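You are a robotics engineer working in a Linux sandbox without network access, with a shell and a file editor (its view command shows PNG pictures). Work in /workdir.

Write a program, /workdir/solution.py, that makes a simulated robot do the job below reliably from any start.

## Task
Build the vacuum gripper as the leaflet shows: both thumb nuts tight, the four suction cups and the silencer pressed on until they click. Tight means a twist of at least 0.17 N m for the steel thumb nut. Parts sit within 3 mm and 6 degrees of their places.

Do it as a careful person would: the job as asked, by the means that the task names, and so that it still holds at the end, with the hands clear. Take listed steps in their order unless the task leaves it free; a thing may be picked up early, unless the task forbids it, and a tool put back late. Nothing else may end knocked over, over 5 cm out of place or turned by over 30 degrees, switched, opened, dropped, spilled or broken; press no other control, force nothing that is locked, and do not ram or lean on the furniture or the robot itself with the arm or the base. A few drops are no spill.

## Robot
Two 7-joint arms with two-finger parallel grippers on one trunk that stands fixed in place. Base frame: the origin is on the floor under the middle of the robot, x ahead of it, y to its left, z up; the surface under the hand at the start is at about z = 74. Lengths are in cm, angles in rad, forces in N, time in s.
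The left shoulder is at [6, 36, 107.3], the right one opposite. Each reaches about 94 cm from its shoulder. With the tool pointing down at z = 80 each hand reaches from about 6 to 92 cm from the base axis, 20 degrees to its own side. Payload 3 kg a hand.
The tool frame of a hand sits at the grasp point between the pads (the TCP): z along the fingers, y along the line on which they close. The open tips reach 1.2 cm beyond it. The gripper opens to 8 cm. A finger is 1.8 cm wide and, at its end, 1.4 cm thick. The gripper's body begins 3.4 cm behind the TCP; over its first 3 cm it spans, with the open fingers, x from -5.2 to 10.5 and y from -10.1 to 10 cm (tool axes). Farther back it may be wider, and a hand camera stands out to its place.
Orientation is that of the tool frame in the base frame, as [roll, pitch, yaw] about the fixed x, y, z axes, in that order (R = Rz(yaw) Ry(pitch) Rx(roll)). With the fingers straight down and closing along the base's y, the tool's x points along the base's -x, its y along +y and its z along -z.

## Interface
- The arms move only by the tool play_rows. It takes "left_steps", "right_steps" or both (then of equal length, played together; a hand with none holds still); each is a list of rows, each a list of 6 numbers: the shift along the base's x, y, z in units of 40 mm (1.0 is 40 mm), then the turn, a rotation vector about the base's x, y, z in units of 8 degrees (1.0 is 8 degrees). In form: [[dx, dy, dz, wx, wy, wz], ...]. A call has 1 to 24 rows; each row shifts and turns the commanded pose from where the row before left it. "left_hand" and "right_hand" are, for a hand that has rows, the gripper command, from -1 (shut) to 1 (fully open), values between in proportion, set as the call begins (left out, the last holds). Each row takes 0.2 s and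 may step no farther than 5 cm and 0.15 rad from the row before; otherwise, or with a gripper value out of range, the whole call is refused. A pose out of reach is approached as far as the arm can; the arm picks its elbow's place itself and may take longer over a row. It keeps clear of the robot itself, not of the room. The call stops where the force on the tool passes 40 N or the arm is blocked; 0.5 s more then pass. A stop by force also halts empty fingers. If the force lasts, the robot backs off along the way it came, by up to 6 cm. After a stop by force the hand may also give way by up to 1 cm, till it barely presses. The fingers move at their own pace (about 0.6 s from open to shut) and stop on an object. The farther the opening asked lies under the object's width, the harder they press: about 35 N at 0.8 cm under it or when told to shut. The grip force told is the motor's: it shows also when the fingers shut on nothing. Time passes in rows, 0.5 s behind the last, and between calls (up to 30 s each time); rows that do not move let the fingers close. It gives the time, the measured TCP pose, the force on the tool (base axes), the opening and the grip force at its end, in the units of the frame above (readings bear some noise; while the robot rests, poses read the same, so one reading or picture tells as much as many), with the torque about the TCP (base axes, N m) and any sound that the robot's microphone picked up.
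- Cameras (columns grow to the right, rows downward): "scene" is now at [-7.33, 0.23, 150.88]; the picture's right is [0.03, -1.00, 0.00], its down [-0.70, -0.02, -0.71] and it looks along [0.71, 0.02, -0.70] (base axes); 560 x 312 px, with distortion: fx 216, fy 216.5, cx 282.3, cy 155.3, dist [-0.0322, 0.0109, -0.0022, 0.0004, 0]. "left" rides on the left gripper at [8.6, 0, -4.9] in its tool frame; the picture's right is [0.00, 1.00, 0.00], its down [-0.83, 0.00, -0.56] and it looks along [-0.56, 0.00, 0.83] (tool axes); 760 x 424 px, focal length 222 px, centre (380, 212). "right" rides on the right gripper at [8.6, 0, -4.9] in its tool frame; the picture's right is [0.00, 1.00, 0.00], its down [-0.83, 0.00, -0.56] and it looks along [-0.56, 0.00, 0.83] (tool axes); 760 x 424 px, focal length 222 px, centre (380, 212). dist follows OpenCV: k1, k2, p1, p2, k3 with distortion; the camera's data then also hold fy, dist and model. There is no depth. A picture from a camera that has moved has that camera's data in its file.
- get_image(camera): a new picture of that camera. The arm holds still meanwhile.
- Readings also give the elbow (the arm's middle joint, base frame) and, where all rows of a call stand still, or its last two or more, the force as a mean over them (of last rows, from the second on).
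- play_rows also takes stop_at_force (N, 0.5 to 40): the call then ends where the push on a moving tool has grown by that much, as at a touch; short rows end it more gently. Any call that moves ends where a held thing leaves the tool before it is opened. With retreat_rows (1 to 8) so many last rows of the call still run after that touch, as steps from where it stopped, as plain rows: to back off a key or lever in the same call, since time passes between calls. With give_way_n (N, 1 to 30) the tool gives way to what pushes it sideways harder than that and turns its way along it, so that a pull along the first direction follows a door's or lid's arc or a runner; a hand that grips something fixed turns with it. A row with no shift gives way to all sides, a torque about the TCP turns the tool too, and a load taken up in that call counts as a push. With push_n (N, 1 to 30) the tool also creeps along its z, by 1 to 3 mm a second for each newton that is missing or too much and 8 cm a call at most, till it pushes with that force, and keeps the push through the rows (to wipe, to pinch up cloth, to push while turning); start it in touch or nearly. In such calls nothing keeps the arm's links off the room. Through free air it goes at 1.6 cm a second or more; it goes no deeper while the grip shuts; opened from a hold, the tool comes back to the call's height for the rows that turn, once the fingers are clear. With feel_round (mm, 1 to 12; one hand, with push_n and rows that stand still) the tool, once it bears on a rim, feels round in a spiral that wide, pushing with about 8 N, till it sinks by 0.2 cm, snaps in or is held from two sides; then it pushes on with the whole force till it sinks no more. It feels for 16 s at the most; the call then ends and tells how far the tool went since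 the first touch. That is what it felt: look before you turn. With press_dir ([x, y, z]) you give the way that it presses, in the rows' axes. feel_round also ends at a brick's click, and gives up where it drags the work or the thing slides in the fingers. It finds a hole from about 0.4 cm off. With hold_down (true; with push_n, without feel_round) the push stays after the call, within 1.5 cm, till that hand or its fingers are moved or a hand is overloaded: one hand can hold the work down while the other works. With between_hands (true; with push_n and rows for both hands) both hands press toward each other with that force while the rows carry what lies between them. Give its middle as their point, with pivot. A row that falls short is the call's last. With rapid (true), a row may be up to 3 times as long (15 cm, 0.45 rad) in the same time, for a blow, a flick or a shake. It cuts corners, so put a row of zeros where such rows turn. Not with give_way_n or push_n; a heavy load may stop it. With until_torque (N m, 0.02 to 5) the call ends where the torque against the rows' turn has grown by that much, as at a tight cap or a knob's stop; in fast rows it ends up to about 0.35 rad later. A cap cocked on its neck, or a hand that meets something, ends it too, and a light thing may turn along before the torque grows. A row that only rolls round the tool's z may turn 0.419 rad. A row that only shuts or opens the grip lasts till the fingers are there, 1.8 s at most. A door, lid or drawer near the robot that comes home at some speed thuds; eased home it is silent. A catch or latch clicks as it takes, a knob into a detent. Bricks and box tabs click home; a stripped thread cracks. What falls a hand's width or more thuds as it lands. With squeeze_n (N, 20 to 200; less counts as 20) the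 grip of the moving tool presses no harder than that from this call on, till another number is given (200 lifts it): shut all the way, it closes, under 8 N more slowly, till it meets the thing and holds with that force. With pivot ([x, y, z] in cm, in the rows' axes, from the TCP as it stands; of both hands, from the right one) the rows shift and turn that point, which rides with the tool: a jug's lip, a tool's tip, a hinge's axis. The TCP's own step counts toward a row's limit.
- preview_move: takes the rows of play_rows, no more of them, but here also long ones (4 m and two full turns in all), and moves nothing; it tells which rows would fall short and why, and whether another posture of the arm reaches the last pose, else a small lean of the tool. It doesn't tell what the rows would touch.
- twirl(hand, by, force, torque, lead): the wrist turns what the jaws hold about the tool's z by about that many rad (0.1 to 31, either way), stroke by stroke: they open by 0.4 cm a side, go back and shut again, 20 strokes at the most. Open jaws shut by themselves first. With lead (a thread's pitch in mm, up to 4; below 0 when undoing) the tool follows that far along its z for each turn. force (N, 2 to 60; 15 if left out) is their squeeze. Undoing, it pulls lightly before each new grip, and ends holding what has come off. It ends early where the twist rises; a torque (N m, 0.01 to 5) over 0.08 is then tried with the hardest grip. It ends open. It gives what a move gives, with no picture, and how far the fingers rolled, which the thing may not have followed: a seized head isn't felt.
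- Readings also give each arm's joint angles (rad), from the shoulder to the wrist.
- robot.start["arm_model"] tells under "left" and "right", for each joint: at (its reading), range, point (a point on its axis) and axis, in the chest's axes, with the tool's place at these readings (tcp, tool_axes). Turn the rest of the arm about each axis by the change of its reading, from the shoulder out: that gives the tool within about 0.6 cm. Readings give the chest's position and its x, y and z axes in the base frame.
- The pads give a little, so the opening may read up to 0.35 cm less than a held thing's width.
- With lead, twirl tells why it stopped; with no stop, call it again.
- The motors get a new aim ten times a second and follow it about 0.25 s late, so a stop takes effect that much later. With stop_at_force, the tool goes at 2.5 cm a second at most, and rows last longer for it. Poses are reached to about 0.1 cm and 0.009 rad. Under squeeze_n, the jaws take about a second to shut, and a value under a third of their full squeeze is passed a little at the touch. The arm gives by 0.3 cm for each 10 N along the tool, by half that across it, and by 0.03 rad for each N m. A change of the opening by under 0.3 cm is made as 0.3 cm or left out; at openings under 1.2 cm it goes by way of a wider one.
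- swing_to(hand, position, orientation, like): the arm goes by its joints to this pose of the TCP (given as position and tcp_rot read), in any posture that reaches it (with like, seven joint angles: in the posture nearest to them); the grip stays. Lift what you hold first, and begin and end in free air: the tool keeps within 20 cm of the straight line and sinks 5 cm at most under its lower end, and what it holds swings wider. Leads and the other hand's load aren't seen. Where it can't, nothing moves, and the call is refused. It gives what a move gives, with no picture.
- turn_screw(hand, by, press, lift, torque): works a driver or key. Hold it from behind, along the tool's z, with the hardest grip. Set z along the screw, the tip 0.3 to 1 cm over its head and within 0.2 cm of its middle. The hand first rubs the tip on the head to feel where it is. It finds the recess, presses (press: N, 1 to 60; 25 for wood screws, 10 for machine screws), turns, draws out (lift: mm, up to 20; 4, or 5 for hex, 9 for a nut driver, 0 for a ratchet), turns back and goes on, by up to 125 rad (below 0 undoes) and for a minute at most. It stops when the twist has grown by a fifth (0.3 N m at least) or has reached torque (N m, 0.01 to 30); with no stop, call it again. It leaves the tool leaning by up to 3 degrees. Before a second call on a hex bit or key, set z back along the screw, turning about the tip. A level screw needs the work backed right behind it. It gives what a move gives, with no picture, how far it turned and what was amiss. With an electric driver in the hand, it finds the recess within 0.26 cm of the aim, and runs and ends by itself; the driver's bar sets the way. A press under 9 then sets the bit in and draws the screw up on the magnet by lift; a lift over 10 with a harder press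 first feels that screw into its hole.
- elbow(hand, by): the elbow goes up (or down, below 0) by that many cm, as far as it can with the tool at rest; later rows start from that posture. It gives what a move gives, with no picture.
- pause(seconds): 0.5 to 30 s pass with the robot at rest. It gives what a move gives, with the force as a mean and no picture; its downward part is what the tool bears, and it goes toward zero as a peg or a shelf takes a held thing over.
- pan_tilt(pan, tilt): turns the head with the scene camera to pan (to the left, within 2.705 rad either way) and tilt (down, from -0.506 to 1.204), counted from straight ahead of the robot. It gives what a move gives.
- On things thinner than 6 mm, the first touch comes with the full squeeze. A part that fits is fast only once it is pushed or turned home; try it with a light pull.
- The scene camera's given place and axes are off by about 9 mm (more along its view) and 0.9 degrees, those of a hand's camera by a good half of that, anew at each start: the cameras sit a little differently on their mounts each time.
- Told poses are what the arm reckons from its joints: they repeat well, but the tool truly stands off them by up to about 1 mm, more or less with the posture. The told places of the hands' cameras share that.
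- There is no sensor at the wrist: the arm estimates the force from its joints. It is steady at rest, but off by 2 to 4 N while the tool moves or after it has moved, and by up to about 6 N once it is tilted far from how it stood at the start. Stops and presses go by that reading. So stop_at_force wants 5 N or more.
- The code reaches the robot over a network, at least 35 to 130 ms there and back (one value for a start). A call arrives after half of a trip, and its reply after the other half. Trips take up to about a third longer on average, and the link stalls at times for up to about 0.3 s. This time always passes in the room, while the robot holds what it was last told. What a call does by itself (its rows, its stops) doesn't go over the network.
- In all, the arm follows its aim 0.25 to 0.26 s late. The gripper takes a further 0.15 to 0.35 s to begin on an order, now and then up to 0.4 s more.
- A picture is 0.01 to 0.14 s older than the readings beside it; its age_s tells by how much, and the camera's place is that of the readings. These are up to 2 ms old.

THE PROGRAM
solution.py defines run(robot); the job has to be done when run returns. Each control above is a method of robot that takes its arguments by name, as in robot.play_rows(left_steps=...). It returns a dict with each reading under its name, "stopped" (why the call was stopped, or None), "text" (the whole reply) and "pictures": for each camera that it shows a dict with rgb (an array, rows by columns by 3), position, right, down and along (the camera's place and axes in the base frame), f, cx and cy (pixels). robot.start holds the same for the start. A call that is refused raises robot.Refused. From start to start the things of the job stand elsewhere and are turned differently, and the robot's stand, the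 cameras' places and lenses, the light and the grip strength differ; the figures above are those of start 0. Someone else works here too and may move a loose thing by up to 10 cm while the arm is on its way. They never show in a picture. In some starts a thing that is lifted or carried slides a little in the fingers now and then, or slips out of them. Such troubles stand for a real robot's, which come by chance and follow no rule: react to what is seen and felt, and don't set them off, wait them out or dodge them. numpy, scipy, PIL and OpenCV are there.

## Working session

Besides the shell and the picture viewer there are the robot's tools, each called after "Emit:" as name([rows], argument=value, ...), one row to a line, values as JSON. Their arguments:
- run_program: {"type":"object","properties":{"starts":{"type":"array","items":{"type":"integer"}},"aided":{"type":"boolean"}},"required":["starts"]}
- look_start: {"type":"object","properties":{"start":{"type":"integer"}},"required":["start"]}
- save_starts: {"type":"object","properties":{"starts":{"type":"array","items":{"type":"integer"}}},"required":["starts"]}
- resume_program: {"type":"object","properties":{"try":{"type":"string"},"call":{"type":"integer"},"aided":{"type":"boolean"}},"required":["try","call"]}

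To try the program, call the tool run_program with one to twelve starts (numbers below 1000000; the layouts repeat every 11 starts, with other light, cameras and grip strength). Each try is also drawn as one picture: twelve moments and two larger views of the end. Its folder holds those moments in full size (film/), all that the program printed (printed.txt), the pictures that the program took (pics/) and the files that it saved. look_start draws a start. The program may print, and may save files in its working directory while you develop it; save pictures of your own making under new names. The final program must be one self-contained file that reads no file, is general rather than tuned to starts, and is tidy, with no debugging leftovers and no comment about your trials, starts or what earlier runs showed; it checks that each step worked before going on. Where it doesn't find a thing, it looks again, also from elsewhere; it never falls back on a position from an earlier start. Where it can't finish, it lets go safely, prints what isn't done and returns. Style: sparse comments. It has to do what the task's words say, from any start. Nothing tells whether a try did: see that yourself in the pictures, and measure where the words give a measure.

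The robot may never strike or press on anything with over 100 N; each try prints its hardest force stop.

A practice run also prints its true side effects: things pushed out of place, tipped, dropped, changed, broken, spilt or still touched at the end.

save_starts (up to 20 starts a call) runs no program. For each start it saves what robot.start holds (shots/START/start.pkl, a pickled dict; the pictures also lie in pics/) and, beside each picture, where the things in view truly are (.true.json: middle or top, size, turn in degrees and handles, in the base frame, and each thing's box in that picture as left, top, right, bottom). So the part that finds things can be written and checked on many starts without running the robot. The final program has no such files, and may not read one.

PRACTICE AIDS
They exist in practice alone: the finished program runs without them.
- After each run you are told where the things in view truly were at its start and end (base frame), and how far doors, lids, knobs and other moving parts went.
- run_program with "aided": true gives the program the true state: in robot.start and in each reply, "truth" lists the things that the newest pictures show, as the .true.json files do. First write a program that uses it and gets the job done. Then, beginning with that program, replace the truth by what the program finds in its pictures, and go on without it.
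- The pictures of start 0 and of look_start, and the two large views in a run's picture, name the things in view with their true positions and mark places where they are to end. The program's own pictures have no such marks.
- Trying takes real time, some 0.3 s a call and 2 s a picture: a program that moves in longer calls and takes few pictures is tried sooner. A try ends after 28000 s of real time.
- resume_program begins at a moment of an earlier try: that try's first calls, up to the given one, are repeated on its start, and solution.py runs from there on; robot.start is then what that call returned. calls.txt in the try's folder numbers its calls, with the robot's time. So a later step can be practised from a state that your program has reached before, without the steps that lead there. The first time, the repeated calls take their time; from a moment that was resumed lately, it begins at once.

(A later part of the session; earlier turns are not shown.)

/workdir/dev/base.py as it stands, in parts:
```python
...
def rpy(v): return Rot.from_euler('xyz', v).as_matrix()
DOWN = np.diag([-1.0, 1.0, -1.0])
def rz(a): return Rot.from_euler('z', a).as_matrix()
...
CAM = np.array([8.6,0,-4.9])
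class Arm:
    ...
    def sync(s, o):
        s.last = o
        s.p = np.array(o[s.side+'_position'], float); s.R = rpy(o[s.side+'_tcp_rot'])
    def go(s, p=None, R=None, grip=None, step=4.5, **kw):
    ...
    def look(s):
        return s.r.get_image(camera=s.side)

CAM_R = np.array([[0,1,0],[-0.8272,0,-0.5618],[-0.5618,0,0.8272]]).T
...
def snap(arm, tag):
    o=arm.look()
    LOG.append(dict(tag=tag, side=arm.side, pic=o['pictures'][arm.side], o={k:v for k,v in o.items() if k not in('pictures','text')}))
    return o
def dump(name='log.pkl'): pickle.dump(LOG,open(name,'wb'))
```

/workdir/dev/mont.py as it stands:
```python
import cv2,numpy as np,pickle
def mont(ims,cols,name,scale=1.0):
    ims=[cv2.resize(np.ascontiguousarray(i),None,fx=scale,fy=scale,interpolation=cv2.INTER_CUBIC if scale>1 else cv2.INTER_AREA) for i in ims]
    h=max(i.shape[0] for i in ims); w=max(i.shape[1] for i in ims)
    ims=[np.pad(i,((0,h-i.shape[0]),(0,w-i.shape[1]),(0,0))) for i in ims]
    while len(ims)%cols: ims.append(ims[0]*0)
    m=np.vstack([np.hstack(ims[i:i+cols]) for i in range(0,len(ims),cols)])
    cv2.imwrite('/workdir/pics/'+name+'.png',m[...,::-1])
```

View /workdir/pics/m1.png

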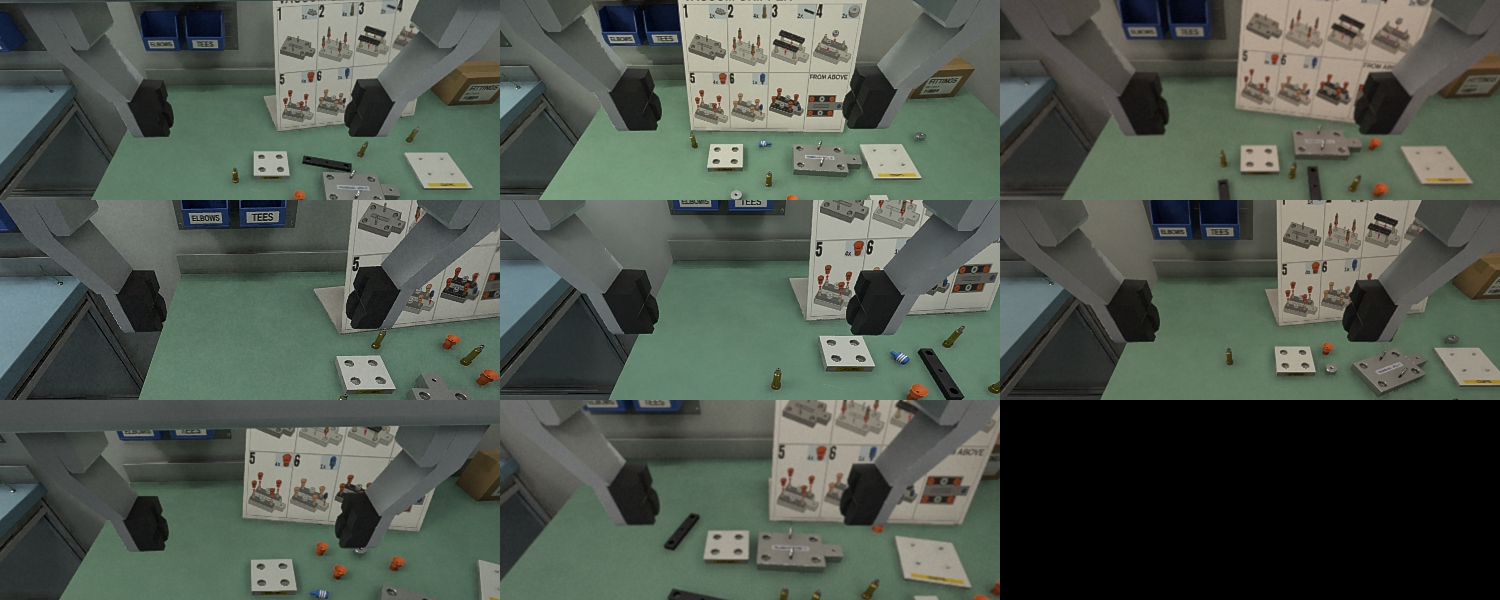

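```bash
cd /workdir; cat dev/base.py > solution.py; cat >> solution.py <<'EOF'
def run(robot):
    np.set_printoptions(precision=4,suppress=True,linewidth=200)
    L = Arm(robot,'left'); Rr = Arm(robot,'right')
    def rep(o):
        c=L.look()['pictures']['left']
        Rc=np.column_stack([c['right'],c['down'],c['along']])@CAM_R.T
        print(o['left_position'],(c['position']-Rc@CAM).round(3),Rot.from_matrix(rpy(o['left_tcp_rot'])@DOWN.T).as_rotvec(),Rot.from_matrix(Rc@DOWN.T).as_rotvec(),o['left_ft_force'])
    for row in [[0]*6,[0]*6,[0.25,0,0,0,0,0],[0.25,0,0,0,0,0],[0.01,0,0,0,0,0],[0.01,0,0,0,0,0],[0,0,-1,0,0,0],[0]*6,[0,0,1,0,0,0],[-0.52,0,0,0,0,0]]:
        o=robot.play_rows(left_steps=[row]); print(row,end=' '); rep(o)
    o=robot.pause(seconds=1); rep(o); L.sync(o)
    # face to face
    RL=np.array([[0,0,1],[-1,0,0],[0,-1,0]]).T   # z=-y, camera up
    RR=np.array([[-1,0,0],[0,0,1],[0,1,0]]).T   # z=+y, camera toward robot
    print(np.linalg.det(RL),np.linalg.det(RR))
    o=robot.swing_to(hand='left',position=[50,10,105],orientation=list(Rot.from_matrix(RL).as_euler('xyz'))); print(o['text']); L.sync(o)
    o=robot.swing_to(hand='right',position=[50,-10,105],orientation=list(Rot.from_matrix(RR).as_euler('xyz'))); Rr.sync(o); print(o['right_position'],o['right_joint angles'],o['clock'])
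    L.go([50,0,105],RL,grip=-0.6)
    for y in [-5,-3,-2,-1]:
        o=Rr.go([50,y,105],RR,grip=0); print(y,o['right_position'],o['left_position'],o['right_ft_force'],o['text'][:150].split('clock')[0])
    snap(Rr,'a');snap(L,'a')
    o=Rr.go([50,-8,105],RR)
    # right angle: left points down, right comes along its x
    RL2=rz(-np.pi/2)@DOWN
    o=L.go([50,0,105],RL2); print(o['left_position'],o['left_tcp_rot'],o['text'].split('clock')[0])
    for y in [-6,-5,-4,-3,-2,-1]:
        o=Rr.go([50,y,105],RR); print(y,o['right_position'],o['left_position'],o['right_ft_force'],o['text'].split('clock')[0])
    snap(Rr,'a');snap(L,'a')
    o=Rr.go([50,-8,105],RR)
    o=robot.preview_move(right_steps=[[12,0,0,0,0,0]]); print(o)
    o=robot.preview_move(right_steps=[[1,0,0,0,0,0]]); print(o)
    dump()
EOF
```

```text
(no output)
```

Emit:
run_program(starts=[0], aided=true)

```text
start 0: the program ran to its end; ended at 35 s after 44 calls; force stops 0; side effects: none; picture: runs/004_start0/film.png
truly, at the start (base frame, cm): gripper manifold middle [73.6, 6.5, 76.2], turned -94.0 degrees; brass cup stem middle [58.1, 8.5, 76.1], turned 74.0 degrees; brass cup stem middle [86.1, 2.6, 76.1], turned 50.0 degrees; brass cup stem middle [77.2, 34.5, 76.1], turned -14.0 degrees; brass cup stem middle [92.0, -12.2, 76.1], turned -96.0 degrees; clamp bar middle [63.1, 35.3, 74.5], turned 16.0 degrees; clamp bar middle [82.7, 12.1, 74.5], turned -105.0 degrees; suction cup middle [71.3, 20.4, 75.1], turned -26.0 degrees; suction cup middle [64.5, 12.2, 75.1], turned 116.0 degrees; suction cup middle [70.6, -29.8, 75.1], turned 26.0 degrees; suction cup middle [62.4, -21.5, 75.1], turned 21.0 degrees; steel thumb nut middle [68.9, -14.6, 74.7], turned 30.0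 degrees; steel thumb nut middle [60.9, -3.8, 74.7], turned -53.0 degrees; silencer cartridge middle [61.7, 20.8, 74.7], turned -95.0 degrees; silencer block middle [67.0, -7.0, 74.9], turned -90.0 degrees; cup board middle [80.5, -14.0, 74.7], turned -90.0 degrees
truly, at the end (base frame, cm): gripper manifold middle [73.6, 6.5, 76.2], turned -94.0 degrees; brass cup stem middle [58.1, 8.5, 76.1], turned 74.0 degrees; brass cup stem middle [86.1, 2.6, 76.1], turned 50.0 degrees; brass cup stem middle [77.2, 34.5, 76.1], turned -14.0 degrees; brass cup stem middle [92.0, -12.2, 76.1], turned -96.0 degrees; clamp bar middle [63.1, 35.3, 74.5], turned 16.0 degrees; clamp bar middle [82.7, 12.1, 74.5], turned -105.0 degrees; suction cup middle [71.3, 20.4, 75.1], turned -26.0 degrees; suction cup middle [64.5, 12.2, 75.1], turned 116.0 degrees; suction cup middle [70.6, -29.8, 75.1], turned 26.0 degrees; suction cup middle [62.4, -21.5, 75.1], turned 21.0 degrees; steel thumb nut middle [68.9, -14.6, 74.7], turned 30.0 degrees; steel thumb nut middle [60.9, -3.8, 74.7], turned -53.0 degrees; silencer cartridge middle [61.7, 20.8, 74.7], turned -95.0 degrees; silencer block middle [67.0, -7.0, 74.9], turned -90.0 degrees; cup board middle [80.5, -14.0, 74.7], turned -90.0 degrees
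], 'size': [3.6, 3.6, 1.8], 'yaw': -90.0, 'tilt': 0, 'foot_top_z': [74.0, 75.8]}, {'name': 'cup board', 'centre': [80.5, -14.0, 74.7], 'size': [11.0, 12.0, 1.4], 'yaw': -90.0, 'tilt': 0, 'foot_top_z': [74.0, 75.4]}], 'pictures': {}}
{'stopped': None, 'text': 'every row is in reach', 'every row is in reach': '', 'truth': [{'name': 'gripper manifold', 'centre': [73.6, 6.5, 76.2], 'size': [16.0, 9.0, 4.4], 'yaw': -94.0, 'tilt': 0, 'foot_top_z': [74.0, 78.4]}, {'name': 'brass cup stem', 'centre': [58.1, 8.5, 76.1], 'size': [1.6, 1.6, 4.3], 'yaw': 74.0, 'tilt': 0, 'foot_top_z': [74.0, 78.3]}, {'name': 'brass cup stem', 'centre': [86.1, 2.6, 76.1], 'size': [1.6, 1.6, 4.3], 'yaw': 50.0, 'tilt': 0, 'foot_top_z': [74.0, 78.3]}, {'name': 'brass cup stem', 'centre': [77.2, 34.5, 76.1], 'size': [1.6, 1.6, 4.3], 'yaw': -14.0, 'tilt': 0, 'foot_top_z': [74.0, 78.3]}, {'name': 'brass cup stem', 'centre': [92.0, -12.2, 76.1], 'size': [1.6, 1.6, 4.3], 'yaw': -96.0, 'tilt': 0, 'foot_top_z': [74.0, 78.3]}, {'name': 'clamp bar', 'centre': [63.1, 35.3, 74.5], 'size': [11.8, 2.2, 1.0], 'yaw': 16.0, 'tilt': 0, 'foot_top_z': [74.0, 75.0]}, {'name': 'clamp bar', 'centre': [82.7, 12.1, 74.5], 'size': [11.8, 2.2, 1.0], 'yaw': -105.0, 'tilt': 0, 'foot_top_z': [74.0, 75.0]}, {'name': 'suction cup', 'centre': [71.3, 20.4, 75.1], 'size': [2.4, 2.3, 2.2], 'yaw': -26.0, 'tilt': 0, 'foot_top_z': [74.0, 76.2]}, {'name': 'suction cup', 'centre': [64.5, 12.2, 75.1], 'size': [2.4, 2.3, 2.2], 'yaw': 116.0, 'tilt': 0, 'foot_top_z': [74.0, 76.2]}, {'name': 'suction cup', 'centre': [70.6, -29.8, 75.1], 'size': [2.4, 2.3, 2.2], 'yaw': 26.0, 'tilt': 0, 'foot_top_z': [74.0, 76.2]}, {'name': 'suction cup', 'centre': [62.4, -21.5, 75.1], 'size': [2.4, 2.3, 2.2], 'yaw': 21.0, 'tilt': 0, 'foot_top_z': [74.0, 76.2]}, {'name':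 'steel thumb nut', 'centre': [68.9, -14.6, 74.7], 'size': [2.5, 2.5, 1.4], 'yaw': 30.0, 'tilt': 0, 'foot_top_z': [74.0, 75.4]}, {'name': 'steel thumb nut', 'centre': [60.9, -3.8, 74.7], 'size': [2.5, 2.5, 1.4], 'yaw': -53.0, 'tilt': 0, 'foot_top_z': [74.0, 75.4]}, {'name': 'silencer cartridge', 'centre': [61.7, 20.8, 74.7], 'size': [1.5, 1.5, 3.3], 'yaw': -95.0, 'tilt': 90, 'foot_top_z': [74.0, 75.5]}, {'name': 'silencer block', 'centre': [67.0, -7.0, 74.9], 'size': [3.6, 3.6, 1.8], 'yaw': -90.0, 'tilt': 0, 'foot_top_z': [74.0, 75.8]}, {'name': 'cup board', 'centre': [80.5, -14.0, 74.7], 'size': [11.0, 12.0, 1.4], 'yaw': -90.0, 'tilt': 0, 'foot_top_z': [74.0, 75.4]}], 'pictures': {}}
```

```bash
cd /workdir; cut -c1-420 runs/004_start0/printed.txt | grep -v '^left_[fog]\|^right_[fog]\|^chest\|^head'; cd dev;  python3 -c "
from mont import *
L=pickle.load(open('../runs/004_start0/log.pkl','rb'))
mont([l['pic']['rgb'][::-1,::-1][:300,150:610] for l in L],4,'m1',0.9)"
```

```text
[0, 0, 0, 0, 0, 0] [50.26, 30.28, 108.43] [ 50.319  30.251 108.451] [0.0006 0.     0.0006] [-0.0017 -0.     -0.0001] [0.1, 0.0, 0.0]
[0, 0, 0, 0, 0, 0] [50.26, 30.28, 108.43] [ 50.319  30.251 108.45 ] [0.0006 0.     0.0006] [-0.0017  0.     -0.0001] [0.1, -0.1, 0.0]
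[0.25, 0, 0, 0, 0, 0] [51.22, 30.29, 108.47] [ 51.296  30.271 108.455] [0.0006 0.     0.0006] [-0.0017  0.0006 -0.0001] [0.3, -0.4, -0.4]
[0.25, 0, 0, 0, 0, 0] [52.28, 30.28, 108.43] [ 52.316  30.263 108.444] [0.0006 0.     0.0006] [-0.0017  0.0008  0.    ] [-1.1, -0.8, -0.5]
[0.01, 0, 0, 0, 0, 0] [52.28, 30.28, 108.42] [ 52.299  30.261 108.45 ] [0.0006 0.     0.0006] [-0.0017  0.0001 -0.    ] [-1.0, -0.8, -0.7]
[0.01, 0, 0, 0, 0, 0] [52.36, 30.28, 108.42] [ 52.417  30.259 108.425] [0.0006 0.     0.0006] [-0.0018  0.0006 -0.0003] [-1.0, -0.6, -0.5]
[0, 0, -1, 0, 0, 0] [52.27, 30.28, 104.49] [ 52.37   30.238 104.481] [0.0006 0.     0.0006] [-0.0018 -0.0001 -0.0003] [-0.9, -1.4, 0.7]
[0, 0, 0, 0, 0, 0] [52.29, 30.28, 104.47] [ 52.341  30.239 104.501] [0.0006 0.     0.0006] [-0.0018 -0.0002 -0.0003] [-0.5, -1.1, 0.1]
[0, 0, 1, 0, 0, 0] [52.38, 30.29, 108.43] [ 52.392  30.253 108.463] [0.0006 0.     0.0006] [-0.0017 -0.0004  0.0002] [-0.7, -0.6, -0.1]
[-0.52, 0, 0, 0, 0, 0] [50.22, 30.26, 108.38] [ 50.263  30.219 108.448] [0.0006 0.     0.0006] [-0.0016 -0.0009 -0.0003] [0.0, 0.5, 0.2]
[50.24, 30.25, 108.42] [ 50.298  30.219 108.428] [0.0006 0.     0.0006] [-0.0016  0.0003 -0.0003] [-0.1, -0.3, 0.9]
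1.0 1.0
<frozen runpy>:88: UserWarning: Gimbal lock detected. Setting third angle to zero since it is not possible to uniquely determine all angles.
clock: 14.6
left_position: [50.04, 10.02, 104.98]
left_tcp_rot: [-0.256, -1.571, 1.822]
left_joint angles: [0.138, 0.058, -0.003, 2.456, 1.676, 1.492, 0.625]
left_elbow: [16.01, 34.6, 138.41]
right_position: [55.26, -22.46, 108.33]
right_tcp_rot: [-3.142, 0.0, -3.142]
right_joint angles: [0.166, -0.119, 0.099, 2.175, 0.014, 1.086, 0.258]
right_elbow: [10.21, -34.5, 139.59]
[50.0, -10.04, 104.97] [0.145, 0.059, -0.012, 2.457, 1.679, 1.496, -0.948] 17.6
-5 [49.96, -4.99, 105.02] [49.93, -0.05, 105.03] [0.9, -1.6, 2.1] 
-3 [50.02, -2.97, 105.0] [49.92, -0.07, 105.03] [2.3, -0.9, 2.6] 
-2 [50.01, -2.05, 105.01] [49.93, -0.05, 105.03] [2.9, -0.6, 2.5] 
-1 [49.97, -0.95, 104.96] [49.92, -0.05, 105.03] [2.4, -2.0, 4.0] 
[49.93, 0.04, 104.99] [2.557, -0.175, 0.991] 
-6 [50.03, -6.07, 105.03] [49.94, 0.02, 104.98] [3.3, -0.4, 2.2] 
-5 [50.01, -4.95, 104.96] [49.94, 0.04, 104.98] [2.8, -1.4, 1.9] 
-4 [50.0, -4.03, 104.99] [49.95, 0.04, 104.98] [1.9, -0.2, 2.2] 
-3 [50.01, -3.13, 104.99] [49.98, 0.21, 104.96] [2.1, -5.0, 1.9] 
-2 [50.1, -2.54, 105.04] [50.12, 0.66, 104.98] [1.1, -14.5, 1.4] 
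-1 [50.23, -1.79, 104.89] [50.27, 1.29, 104.9] [0.5, -30.8, 2.2] 
{'stopped': None, 'text': 'right hand would fall short: row 1 (row 1: the arm is stretched; short by 12.0 cm and 0.0 rad; no clear posture reaches the last pose from here)', 'right hand would fall short': 'row 1 (row 1: the arm is stretched; short by 12.0 cm and 0.0 rad; no clear posture reaches the last pose from here)', 'truth': [{'name': 'gripper manifold', 'centre': [73.6, 6.5, 76.2], 'size': [16.0, 9.0, 4.4], 'y
{'stopped': None, 'text': 'every row is in reach', 'every row is in reach': '', 'truth': [{'name': 'gripper manifold', 'centre': [73.6, 6.5, 76.2], 'size': [16.0, 9.0, 4.4], 'yaw': -94.0, 'tilt': 0, 'foot_top_z': [74.0, 78.4]}, {'name': 'brass cup stem', 'centre': [58.1, 8.5, 76.1], 'size': [1.6, 1.6, 4.3], 'yaw': 74.0, 'tilt': 0, 'foot_top_z': [74.0, 78.3]}, {'name': 'brass cup stem', 'centre': [86.1, 2.6, 76.1], 's
```

View /workdir/pics/m1.png

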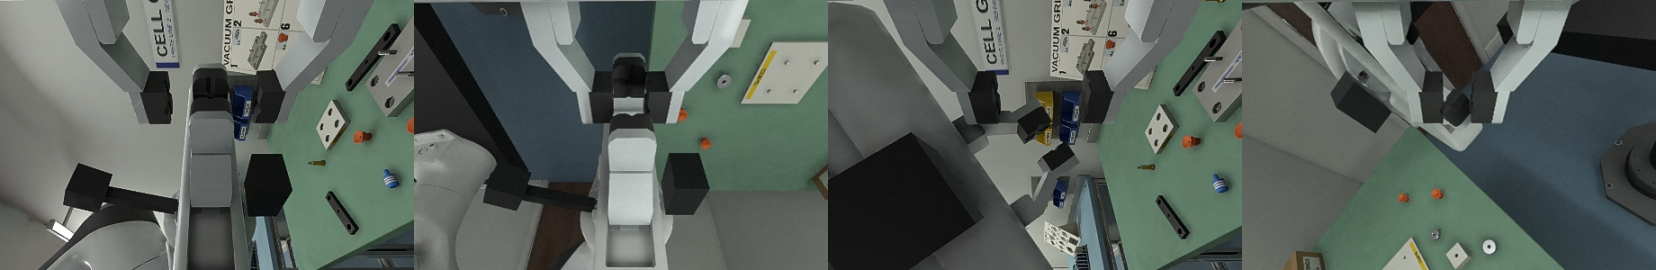

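```bash
cd /workdir/dev; cat > ba0.py <<'EOF'
from mont import *
from base import *
from scipy.optimize import least_squares
np.set_printoptions(precision=3,suppress=True,linewidth=200)
L=[l for l in pickle.load(open('../runs/003_start0/log.pkl','rb'))[:20]]
sift=cv2.SIFT_create(contrastThreshold=0.02,enable_precise_upscale=True)
F=[]
for l in L:
    g=cv2.cvtColor(l['pic']['rgb'],cv2.COLOR_RGB2GRAY)
    k,d=sift.detectAndCompute(g,None); F.append((np.array([p.pt for p in k]),d))
def cam(l,m):
    c=l['pic']; R=np.column_stack([c['right'],c['down'],c['along']])
    return R@Rot.from_rotvec(m[3:6]).as_matrix(), c['position']+R@m[:3]
def rays(l,m,uv):
    R,p=cam(l,m); d=np.c_[(uv+0.5-[380,212])/221.7,np.ones(len(uv))]@R.T
    return p,d/np.linalg.norm(d,axis=1)[:,None]
M=[]
bf=cv2.BFMatcher()
def res(i,j,a,b,m):
    p,d=rays(L[i],m,a); q,e=rays(L[j],m,b)
    n=np.cross(d,e); nn=np.linalg.norm(n,axis=1); gap=n@(q-p)/nn
    t=np.einsum('ij,ij->i',np.cross(q-p,e),n)/nn**2
    return gap/np.maximum(t,8)*221.7, p+d*t[:,None], nn
for i in range(20):
    for j in range(i):
        mm=[a for a,b in bf.knnMatch(F[i][1],F[j][1],k=2) if a.distance<0.7*b.distance]
        if len(mm)<5: continue
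        a=F[i][0][[x.queryIdx for x in mm]]; b=F[j][0][[x.trainIdx for x in mm]]
        r,X,nn=res(i,j,a,b,np.zeros(6))
        ok=(abs(r)<15)&(np.linalg.norm(a-b,axis=1)>8)&(X[:,2]>71)&(X[:,2]<105)&(nn>0.1)
        if ok.sum()>3: M.append((i,j,a[ok],b[ok]))
f=lambda m:np.concatenate([res(i,j,a,b,m)[0] for i,j,a,b in M])
m=np.zeros(6)
for s in (3,1,0.4):
    m=least_squares(f,m,loss='cauchy',f_scale=s).x; print(m,np.median(abs(f(m))),len(f(m)))
np.save('m0.npy',m)
def ortho(l,z,x0,x1,y0,y1,s):
    R,p=cam(l,m); X,Y=np.meshgrid(np.arange(x0,x1,s),np.arange(y0,y1,s),indexing='ij')
    P=(np.stack([X,Y,X*0+z],-1)-p)@R
    return cv2.remap(l['pic']['rgb'],(P[...,0]/P[...,2]*221.7+379.5).astype('f4'),(P[...,1]/P[...,2]*221.7+211.5).astype('f4'),cv2.INTER_CUBIC)
mont([ortho(L[k],76,67,80,-3,16,0.025) for k in (1,8,4,2)],2,'m1')
EOF
python3 ba0.py
```

```text
[ 0.228 -0.116 -0.245 -0.001  0.013  0.   ] 0.43938723901372634 770
[ 0.258 -0.121 -0.228 -0.     0.011 -0.   ] 0.37617849418525573 770
[ 0.273 -0.115 -0.224 -0.     0.01   0.   ] 0.3741882429677207 770
```

View /workdir/pics/m1.png

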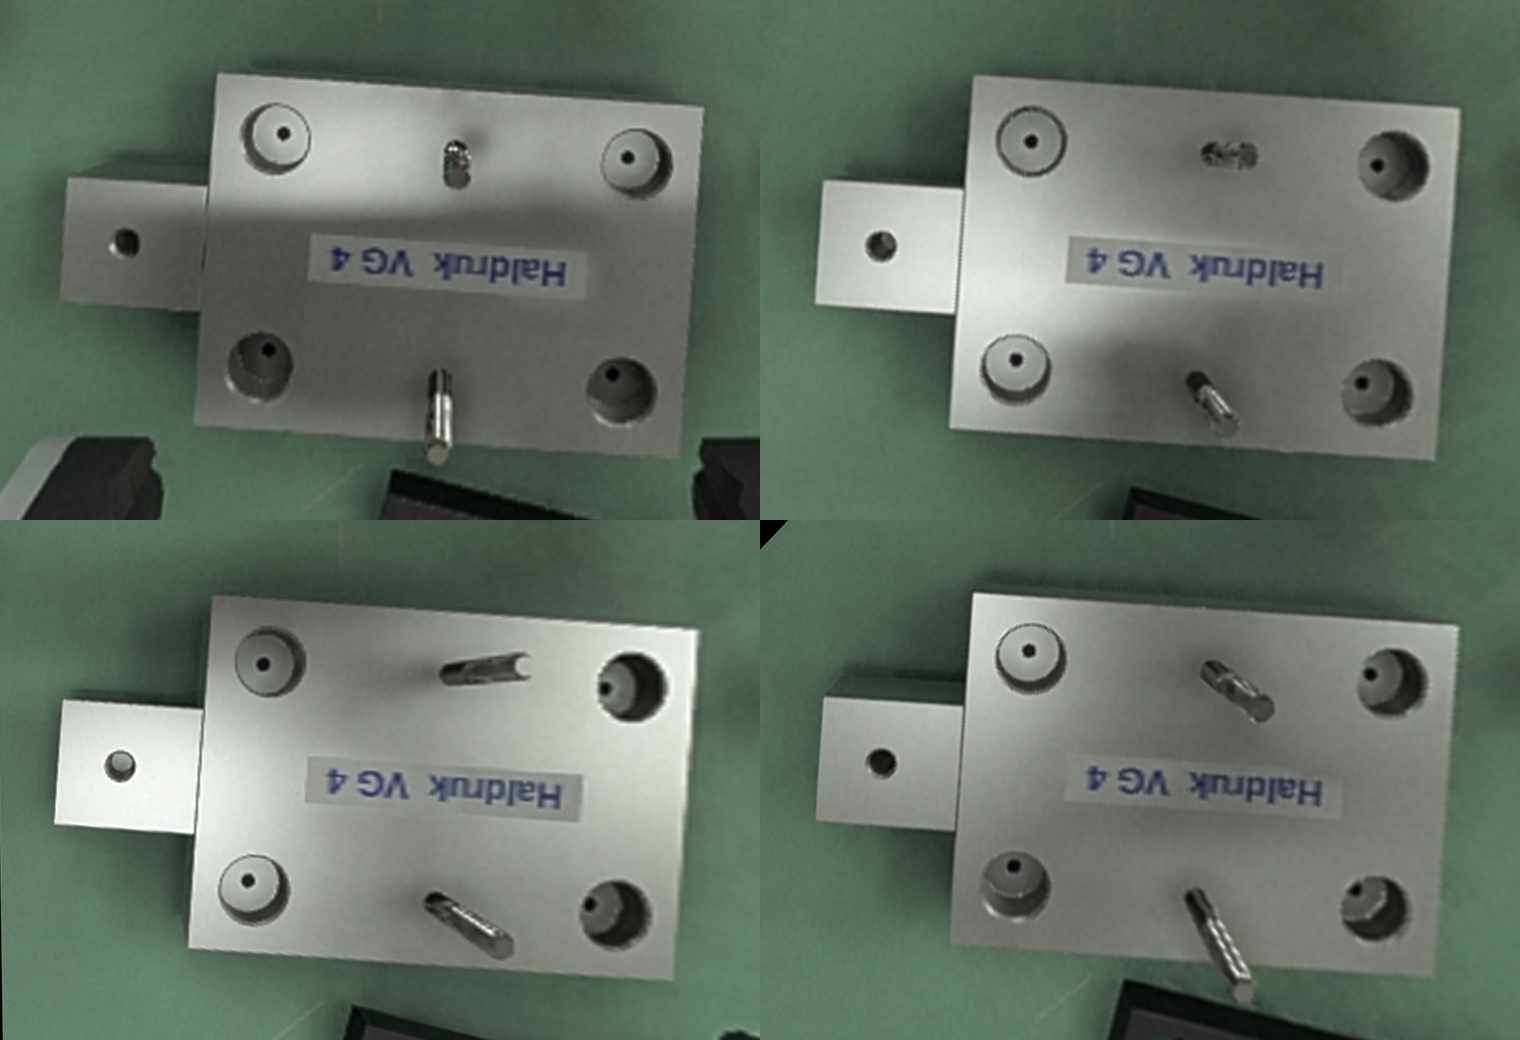

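```bash
cd /workdir/dev; cat > fit0.py <<'EOF'
from mont import *
from base import *
from scipy.optimize import least_squares
np.set_printoptions(precision=3,suppress=True,linewidth=200)
L=[l for l in pickle.load(open('../runs/003_start0/log.pkl','rb'))[:20]]
A=np.linspace(0,2*np.pi,32,endpoint=False)
def ring(r,z,x=0,y=0): return np.c_[x+r*np.cos(A),y+r*np.sin(A),A*0+z]
def lathe(*p): return np.vstack([ring(r,z) for r,z in p])
def box(x0,x1,w,z0,z1): return np.array([[x,y,z] for x in(x0,x1) for y in(-w,w) for z in(z0,z1)])
def rect(x0,x1,w,z): return np.array([[x0,-w,z],[x1,-w,z],[x1,w,z],[x0,w,z]])
S0=dict(
 man=dict(L=6.2,W=4.5,H=1.8,T=9.8,TW=1.6,sx=4.6,sy=2.9,sr=0.87,px=8.2,pr=0.37,fz=1.1,fr=0.16,str=0.3,sth=4.4),
 stem=dict(r0=0.8,h0=0.6,r1=0.6,h1=3.45,r2=0.38,h2=4.0,r3=0.28,h3=4.3),
 cup=dict(r0=0.7,h0=0.95,r1=1.0,h1=1.3,r2=0.65,h2=1.6,r3=1.2,h3=2.2),
 nut=dict(r=1.25,h=1.4,rh=0.33),
 bar=dict(L=5.9,W=1.1,H=1.0,sx=4.6,r=0.68,rc=0.37),
 sil=dict(r0=0.28,h0=1.1,r1=0.75,h1=3.1,r2=0.62,h2=3.3),
 sblk=dict(W=1.8,H=1.8,r=0.35),
 tblk=dict(L=4.,W=4.,H=1.4,s=2.0,r=0.9),
 cblk=dict(L=5.5,W=6,H=0.8))
def shape(k,s):
    class N: pass
    n=N(); n.__dict__.update(s)
    if k=='man': return [],[np.array([[-n.L,-n.W],[n.L,-n.W],[n.L,-n.TW],[n.T,-n.TW],[n.T,n.TW],[n.L,n.TW],[n.L,n.W],[-n.L,n.W]])@np.eye(2,3)+[0,0,n.H],ring(n.pr,n.H,n.px)]+[ring(n.sr,n.H,a*n.sx,b*n.sy) for a in(-1,1) for b in(-1,1)]+[ring(n.fr,n.fz,a*n.sx,b*n.sy) for a in(-1,1) for b in(-1,1)]+[ring(n.str,n.sth,0,b*n.sy) for b in(-1,1)]
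    if k=='stem': return [lathe((n.r0,0),(n.r0,n.h0)),lathe((n.r1,n.h0),(n.r1,n.h1)),lathe((n.r2,n.h1),(n.r2,n.h2),(n.r3,n.h3))],[]
    if k=='cup': return [lathe((n.r0,0),(n.r0,n.h0)),lathe((n.r0,n.h0),(n.r1,n.h1),(n.r2,n.h2)),lathe((n.r2,n.h2),(n.r3,n.h3))],[]
    if k=='nut': return [],[ring(n.r,n.h),ring(n.rh,n.h)]
    if k=='bar': return [box(-n.L,n.L,n.W,0,n.H)],[ring(n.rc,n.H),ring(n.r,n.H,n.sx),ring(n.r,n.H,-n.sx)]
    if k=='sil': return [v[:,[2,0,1]]*[-1,1,1]+[1.65,0,0.75] for v in (lathe((n.r0,0),(n.r0,n.h0)),lathe((n.r1,n.h0),(n.r1,n.h1),(n.r2,n.h2)))],[]
    if k=='sblk': return [],[rect(-n.W,n.W,n.W,n.H),ring(n.r,n.H)]
    if k=='tblk': return [],[rect(-n.L,n.L,n.W,n.H)]+[ring(n.r,n.H,a*n.s,b*n.s) for a in(-1,1) for b in(-1,1)]
    if k=='cblk': return [],[rect(-n.L,n.L,n.W,n.H)]
CH=dict(stem=[-1,1,0],cup=[-1,1,0],sil=[-.3,1,-.7],bar=[0,1,0])
T=[('man',73.73,8.3,-94),('stem',58.1,8.5,0),('stem',86.1,2.6,0),('stem',77.2,34.5,0),('bar',63.1,35.3,16),('bar',82.7,12.1,-105),('cup',71.3,20.4,0),('cup',64.5,12.2,0),('nut',68.9,-14.6,0),('nut',60.9,-3.8,0),('sil',61.7,20.8,-5),('sblk',67,-7,-90),('tblk',82,26,-90),('cblk',80.5,-14,-90)]
P={'m':np.load('m0.npy'),'z':np.array([74.])}
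for i,t in enumerate(T): P[i]=np.array([t[1],t[2],np.radians(t[3])])
for k in S0: P[k]=np.array(list(S0[k].values()),float)
for v in range(len(L)): P['v',v]=np.zeros(6)
def cam(v,P):
    c=L[v]['pic']; R=np.column_stack([c['right'],c['down'],c['along']]); m=P['m']+P['v',v]
    return R@Rot.from_rotvec(m[3:6]).as_matrix(), c['position']+R@m[:3]
def verts(i,P):
    k=T[i][0]; a,b=shape(k,dict(zip(S0[k],P[k]))); R=rz(P[i][2]); t=[P[i][0],P[i][1],P['z'][0]]
    return [x@R.T+t for x in a],[x@R.T+t for x in b]
def proj(X,v,P):
    R,p=cam(v,P); c=(X-p)@R
    return c[:,:2]/np.maximum(c[:,2:],1)*221.7+[379.5,211.5]
def samples(i,v,P):
    pieces,loops=verts(i,P); allv=np.vstack(pieces+loops); uv=proj(allv,v,P); o=0; out=[]; hulls=[]
    for k,x in enumerate(pieces+loops):
        idx=np.arange(o,o+len(x)); o+=len(x)
        if k<len(pieces): idx=idx[cv2.convexHull(uv[idx].astype('f4'),returnPoints=False)[:,0]]; hulls.append(uv[idx].astype('f4'))
        for a,b in zip(idx,np.roll(idx,-1)):
            d=uv[b]-uv[a]; l=np.hypot(*d); n=max(1,min(int(l/4),20))
            for f in (np.arange(n)+.5)/n: out.append((a,b,f,d[1]/l,-d[0]/l,k if k<len(pieces) else -1))
    s=np.array(out); a,b=s[:,0].astype(int),s[:,1].astype(int)
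    q=proj(allv[a]+(allv[b]-allv[a])*s[:,2:3],v,P)
    ok=(q[:,0]>8)&(q[:,0]<752)&(q[:,1]>8)&(q[:,1]<416)&~((q[:,1]>282)&(abs(q[:,0]-380)>75)&(abs(q[:,0]-380)<130+(q[:,1]-282)*1.1))
    for j in np.where(ok&(s[:,5]>=0))[0]:
        for k,h in enumerate(hulls):
            if k!=s[j,5] and cv2.pointPolygonTest(h,tuple(q[j]),True)>-1: ok[j]=False
    return s[ok],q[ok]
IM=[cv2.GaussianBlur(l['pic']['rgb'].astype('f4'),(0,0),0.5) for l in L]
def edges(i,v,s,q,rng):
    t=np.arange(-rng-1,rng+1.01,0.25); g=q[:,None]+t[None,:,None]*s[:,None,3:5]
    pr=cv2.remap(IM[v],g[...,0].astype('f4'),g[...,1].astype('f4'),cv2.INTER_CUBIC)
    d=pr[:,6:]-pr[:,:-6]; t=t[3:-3]
    m=np.linalg.norm(d,axis=2)
    if T[i][0] in CH: m=np.where(s[:,5:6]>=0,np.maximum(d@np.array(CH[T[i][0]],'f4'),0),m)
    j=(m*np.exp(-0.5*(t/rng)**2)).argmax(1); r=np.arange(len(j))
    for _ in range(3):
        j=np.clip(j,1,len(t)-2); j=j+(m[r,j+1]>m[r,j])*1-(m[r,j-1]>m[r,j])*1
    ok=(j>0)&(j<len(t)-1); j=np.clip(j,1,len(t)-2)
    a,b,c=m[r,j-1],m[r,j],m[r,j+1]
    off=t[j]+0.25*np.clip(0.5*(a-c)/np.minimum(a-2*b+c,-1e-3),-1,1)
    return q+off[:,None]*s[:,3:5],ok*np.clip((b-4)/15,0,1)
def step(free,rng,sc):
    obs=[]
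    for i in range(len(T)):
        for v in range(len(L)):
            c=np.array([[*P[i][:2],75]]); R,p=cam(v,P); cc=((c-p)@R)[0]
            if cc[2]<5 or np.linalg.norm(cc)>28 or abs(cc[0]/cc[2])>1.8 or abs(cc[1]/cc[2])>1.1: continue
            s,q=samples(i,v,P)
            if len(s)<10: continue
            e,w=edges(i,v,s,q,rng); obs.append((i,v,s,e,w))
    off={};n=0
    for k in free: off[k]=n; n+=len(P[k])
    H=np.zeros((n,n)); g=np.zeros(n); rs=[]
    def res(i,v,s,e):
        allv=np.vstack(sum(verts(i,P),[])); a,b=s[:,0].astype(int),s[:,1].astype(int)
        return ((proj(allv[a]+(allv[b]-allv[a])*s[:,2:3],v,P)-e)*s[:,3:5]).sum(1)
    for i,v,s,e,w in obs:
        r=res(i,v,s,e); rs.append(r[w>.5]); w=w/(1+(r/sc)**2)**2/0.5**2/3; J=[];ix=[]
        for k in ['m','z',i,T[i][0],('v',v)]:
            if k in off:
                for j in range(len(P[k])):
                    P[k][j]+=1e-4; J.append((res(i,v,s,e)-r)/1e-4); P[k][j]-=1e-4; ix.append(off[k]+j)
        J=np.array(J); H[np.ix_(ix,ix)]+=(J*w)@J.T; g[ix]+=(J*w)@r
    for k in free:
        sl=slice(off[k],off[k]+len(P[k]))
        if isinstance(k,tuple): pw=1/np.array([.05]*3+[.001]*3)**2; H[sl,sl]+=np.diag(pw); g[sl]+=pw*P[k]
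        else: H[sl,sl]+=np.eye(len(P[k]))*30
    d=np.linalg.solve(H,-g)
    for k in free: P[k]+=d[off[k]:off[k]+len(P[k])]
    print(rng,np.median(abs(np.concatenate(rs))),P['m'],P['z'])
    return obs
base=['m','z']+list(range(len(T)))
for rng in (5,4,3): step(base,rng,rng/2)
for rng in (4,3,3,2,2): step(base+list(S0),rng,rng/3)
for rng in (2,2,2,2,2): obs=step(base+list(S0)+[('v',v) for v in range(len(L))],rng,rng/3)
for k in S0: print(k,{a:round(float(b),3) for a,b in zip(S0[k],P[k])})
for i in range(len(T)): print(T[i],P[i][:2],np.degrees(P[i][2]).round(1))
for v in range(len(L)): print(v,P['v',v]*[1,1,1,1000,1000,1000])
pickle.dump(P,open('P0.pkl','wb'))
ims=[]
for i,v in [(0,1),(1,10),(6,14),(10,13),(9,18),(4,16)]:
    s,q=samples(i,v,P); lo=(q.min(0)-6).astype(int); hi=(q.max(0)+6).astype(int); k=520/max(hi-lo)
    im=cv2.resize((255*(L[v]['pic']['rgb'][lo[1]:hi[1],lo[0]:hi[0]]/255)**.7).astype('u1'),None,fx=k,fy=k,interpolation=cv2.INTER_CUBIC)
    for p in q: cv2.circle(im,tuple(((p-lo+.5)*k).astype(int)),1,(255,0,255),-1)
    ims.append(im[::-1,::-1])
mont(ims,3,'m1')
EOF
time python3 fit0.py
```

```text
5 0.9302441403269659 [ 0.278 -0.144 -0.194 -0.002  0.01  -0.001] [73.977]
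4 0.49595698900523016 [ 0.281 -0.157 -0.191 -0.003  0.01  -0.001] [73.972]
3 0.4505026675760802 [ 0.28  -0.164 -0.19  -0.003  0.01  -0.001] [73.97]
4 0.45043379068375883 [ 0.272 -0.163 -0.187 -0.003  0.01  -0.001] [73.993]
3 0.33204103261230766 [ 0.27  -0.165 -0.187 -0.003  0.01  -0.001] [74.001]
3 0.30677812546491723 [ 0.27  -0.165 -0.188 -0.003  0.01  -0.001] [74.006]
2 0.2879844307899395 [ 0.271 -0.166 -0.189 -0.003  0.01  -0.001] [74.007]
2 0.2770849233493454 [ 0.271 -0.167 -0.189 -0.003  0.01  -0.001] [74.007]
2 0.2729958854615673 [ 0.274 -0.162 -0.197 -0.003  0.01  -0.002] [74.013]
2 0.21613229811189813 [ 0.275 -0.159 -0.203 -0.003  0.01  -0.002] [74.02]
2 0.1986616253852866 [ 0.275 -0.157 -0.205 -0.003  0.01  -0.002] [74.022]
2 0.1942744124680674 [ 0.274 -0.156 -0.205 -0.003  0.01  -0.002] [74.023]
2 0.19247307814659068 [ 0.274 -0.156 -0.204 -0.003  0.01  -0.002] [74.022]
man {'L': 6.183, 'W': 4.486, 'H': 1.764, 'T': 9.774, 'TW': 1.591, 'sx': 4.601, 'sy': 2.902, 'sr': 0.894, 'px': 8.158, 'pr': 0.339, 'fz': 0.991, 'fr': 0.173, 'str': 0.274, 'sth': 4.297}
stem {'r0': 0.77, 'h0': 0.76, 'r1': 0.584, 'h1': 3.305, 'r2': 0.387, 'h2': 3.949, 'r3': 0.302, 'h3': 4.277}
cup {'r0': 0.734, 'h0': 1.107, 'r1': 1.047, 'h1': 1.319, 'r2': 0.6, 'h2': 1.671, 'r3': 1.21, 'h3': 2.175}
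nut {'r': 1.25, 'h': 1.368, 'rh': 0.324}
bar {'L': 5.875, 'W': 1.082, 'H': 0.951, 'sx': 4.596, 'r': 0.658, 'rc': 0.372}
sil {'r0': 0.277, 'h0': 1.173, 'r1': 0.727, 'h1': 3.044, 'r2': 0.612, 'h2': 3.228}
sblk {'W': 1.799, 'H': 1.773, 'r': 0.363}
tblk {'L': 4.158, 'W': 4.161, 'H': 1.333, 's': 2.194, 'r': 0.863}
cblk {'L': 5.51, 'W': 5.957, 'H': 0.756}
('man', 73.73, 8.3, -94) [73.731  8.193] -93.9
('stem', 58.1, 8.5, 0) [58.089  8.442] -6.9
('stem', 86.1, 2.6, 0) [86.204  2.592] -4.1
('stem', 77.2, 34.5, 0) [77.227 34.416] 9.3
('bar', 63.1, 35.3, 16) [63.157 35.224] 15.7
('bar', 82.7, 12.1, -105) [82.712 12.03 ] -104.5
('cup', 71.3, 20.4, 0) [71.344 20.37 ] -3.5
('cup', 64.5, 12.2, 0) [64.503 12.145] 2.7
('nut', 68.9, -14.6, 0) [ 68.916 -14.653] -0.0
('nut', 60.9, -3.8, 0) [60.978 -3.82 ] 2.4
('sil', 61.7, 20.8, -5) [61.661 20.748] -5.4
('sblk', 67, -7, -90) [67.052 -7.057] -89.9
('tblk', 82, 26, -90) [81.985 25.933] -90.0
('cblk', 80.5, -14, -90) [ 80.547 -14.028] -89.9
0 [ 0.009  0.032 -0.032  0.179  0.276  0.08 ]
1 [ 0.002  0.01  -0.016  0.247 -0.212 -0.082]
2 [ 0.018  0.012 -0.004 -0.203 -0.149  0.48 ]
3 [-0.004  0.014  0.013  0.125 -0.397  0.554]
4 [ 0.004  0.005  0.002  0.051 -0.266 -0.121]
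5 [-0.009 -0.01  -0.001 -0.071 -0.762 -0.639]
6 [-0.011 -0.011  0.001 -0.072 -0.827 -0.634]
7 [-0.001 -0.012  0.005 -0.165 -0.802 -0.669]
8 [ 0.027  0.005 -0.01  -0.485 -0.194  0.896]
9 [ 0.033  0.006  0.     0.411  0.28  -0.016]
10 [ 0.019 -0.016  0.009  0.393  0.331  0.237]
11 [ 0.004  0.018  0.003 -0.026  0.437 -0.463]
12 [-0.007 -0.007 -0.006  0.306  0.56   0.524]
13 [-0.004 -0.012 -0.009  0.239  0.312  0.191]
14 [ 0.011 -0.012 -0.003  0.03   0.775 -0.425]
15 [-0.05  -0.012  0.026 -0.468  0.557  0.466]
16 [-0.018 -0.017  0.01   0.07   0.08  -0.246]
17 [ 0.018 -0.003  0.035  0.104  0.35  -0.071]
18 [-0.008  0.015 -0.014 -0.31  -0.166  0.118]
19 [-0.034 -0.005 -0.01  -0.356 -0.184 -0.179]
real	0m27.861s
user	0m26.917s
sys	0m0.804s
```

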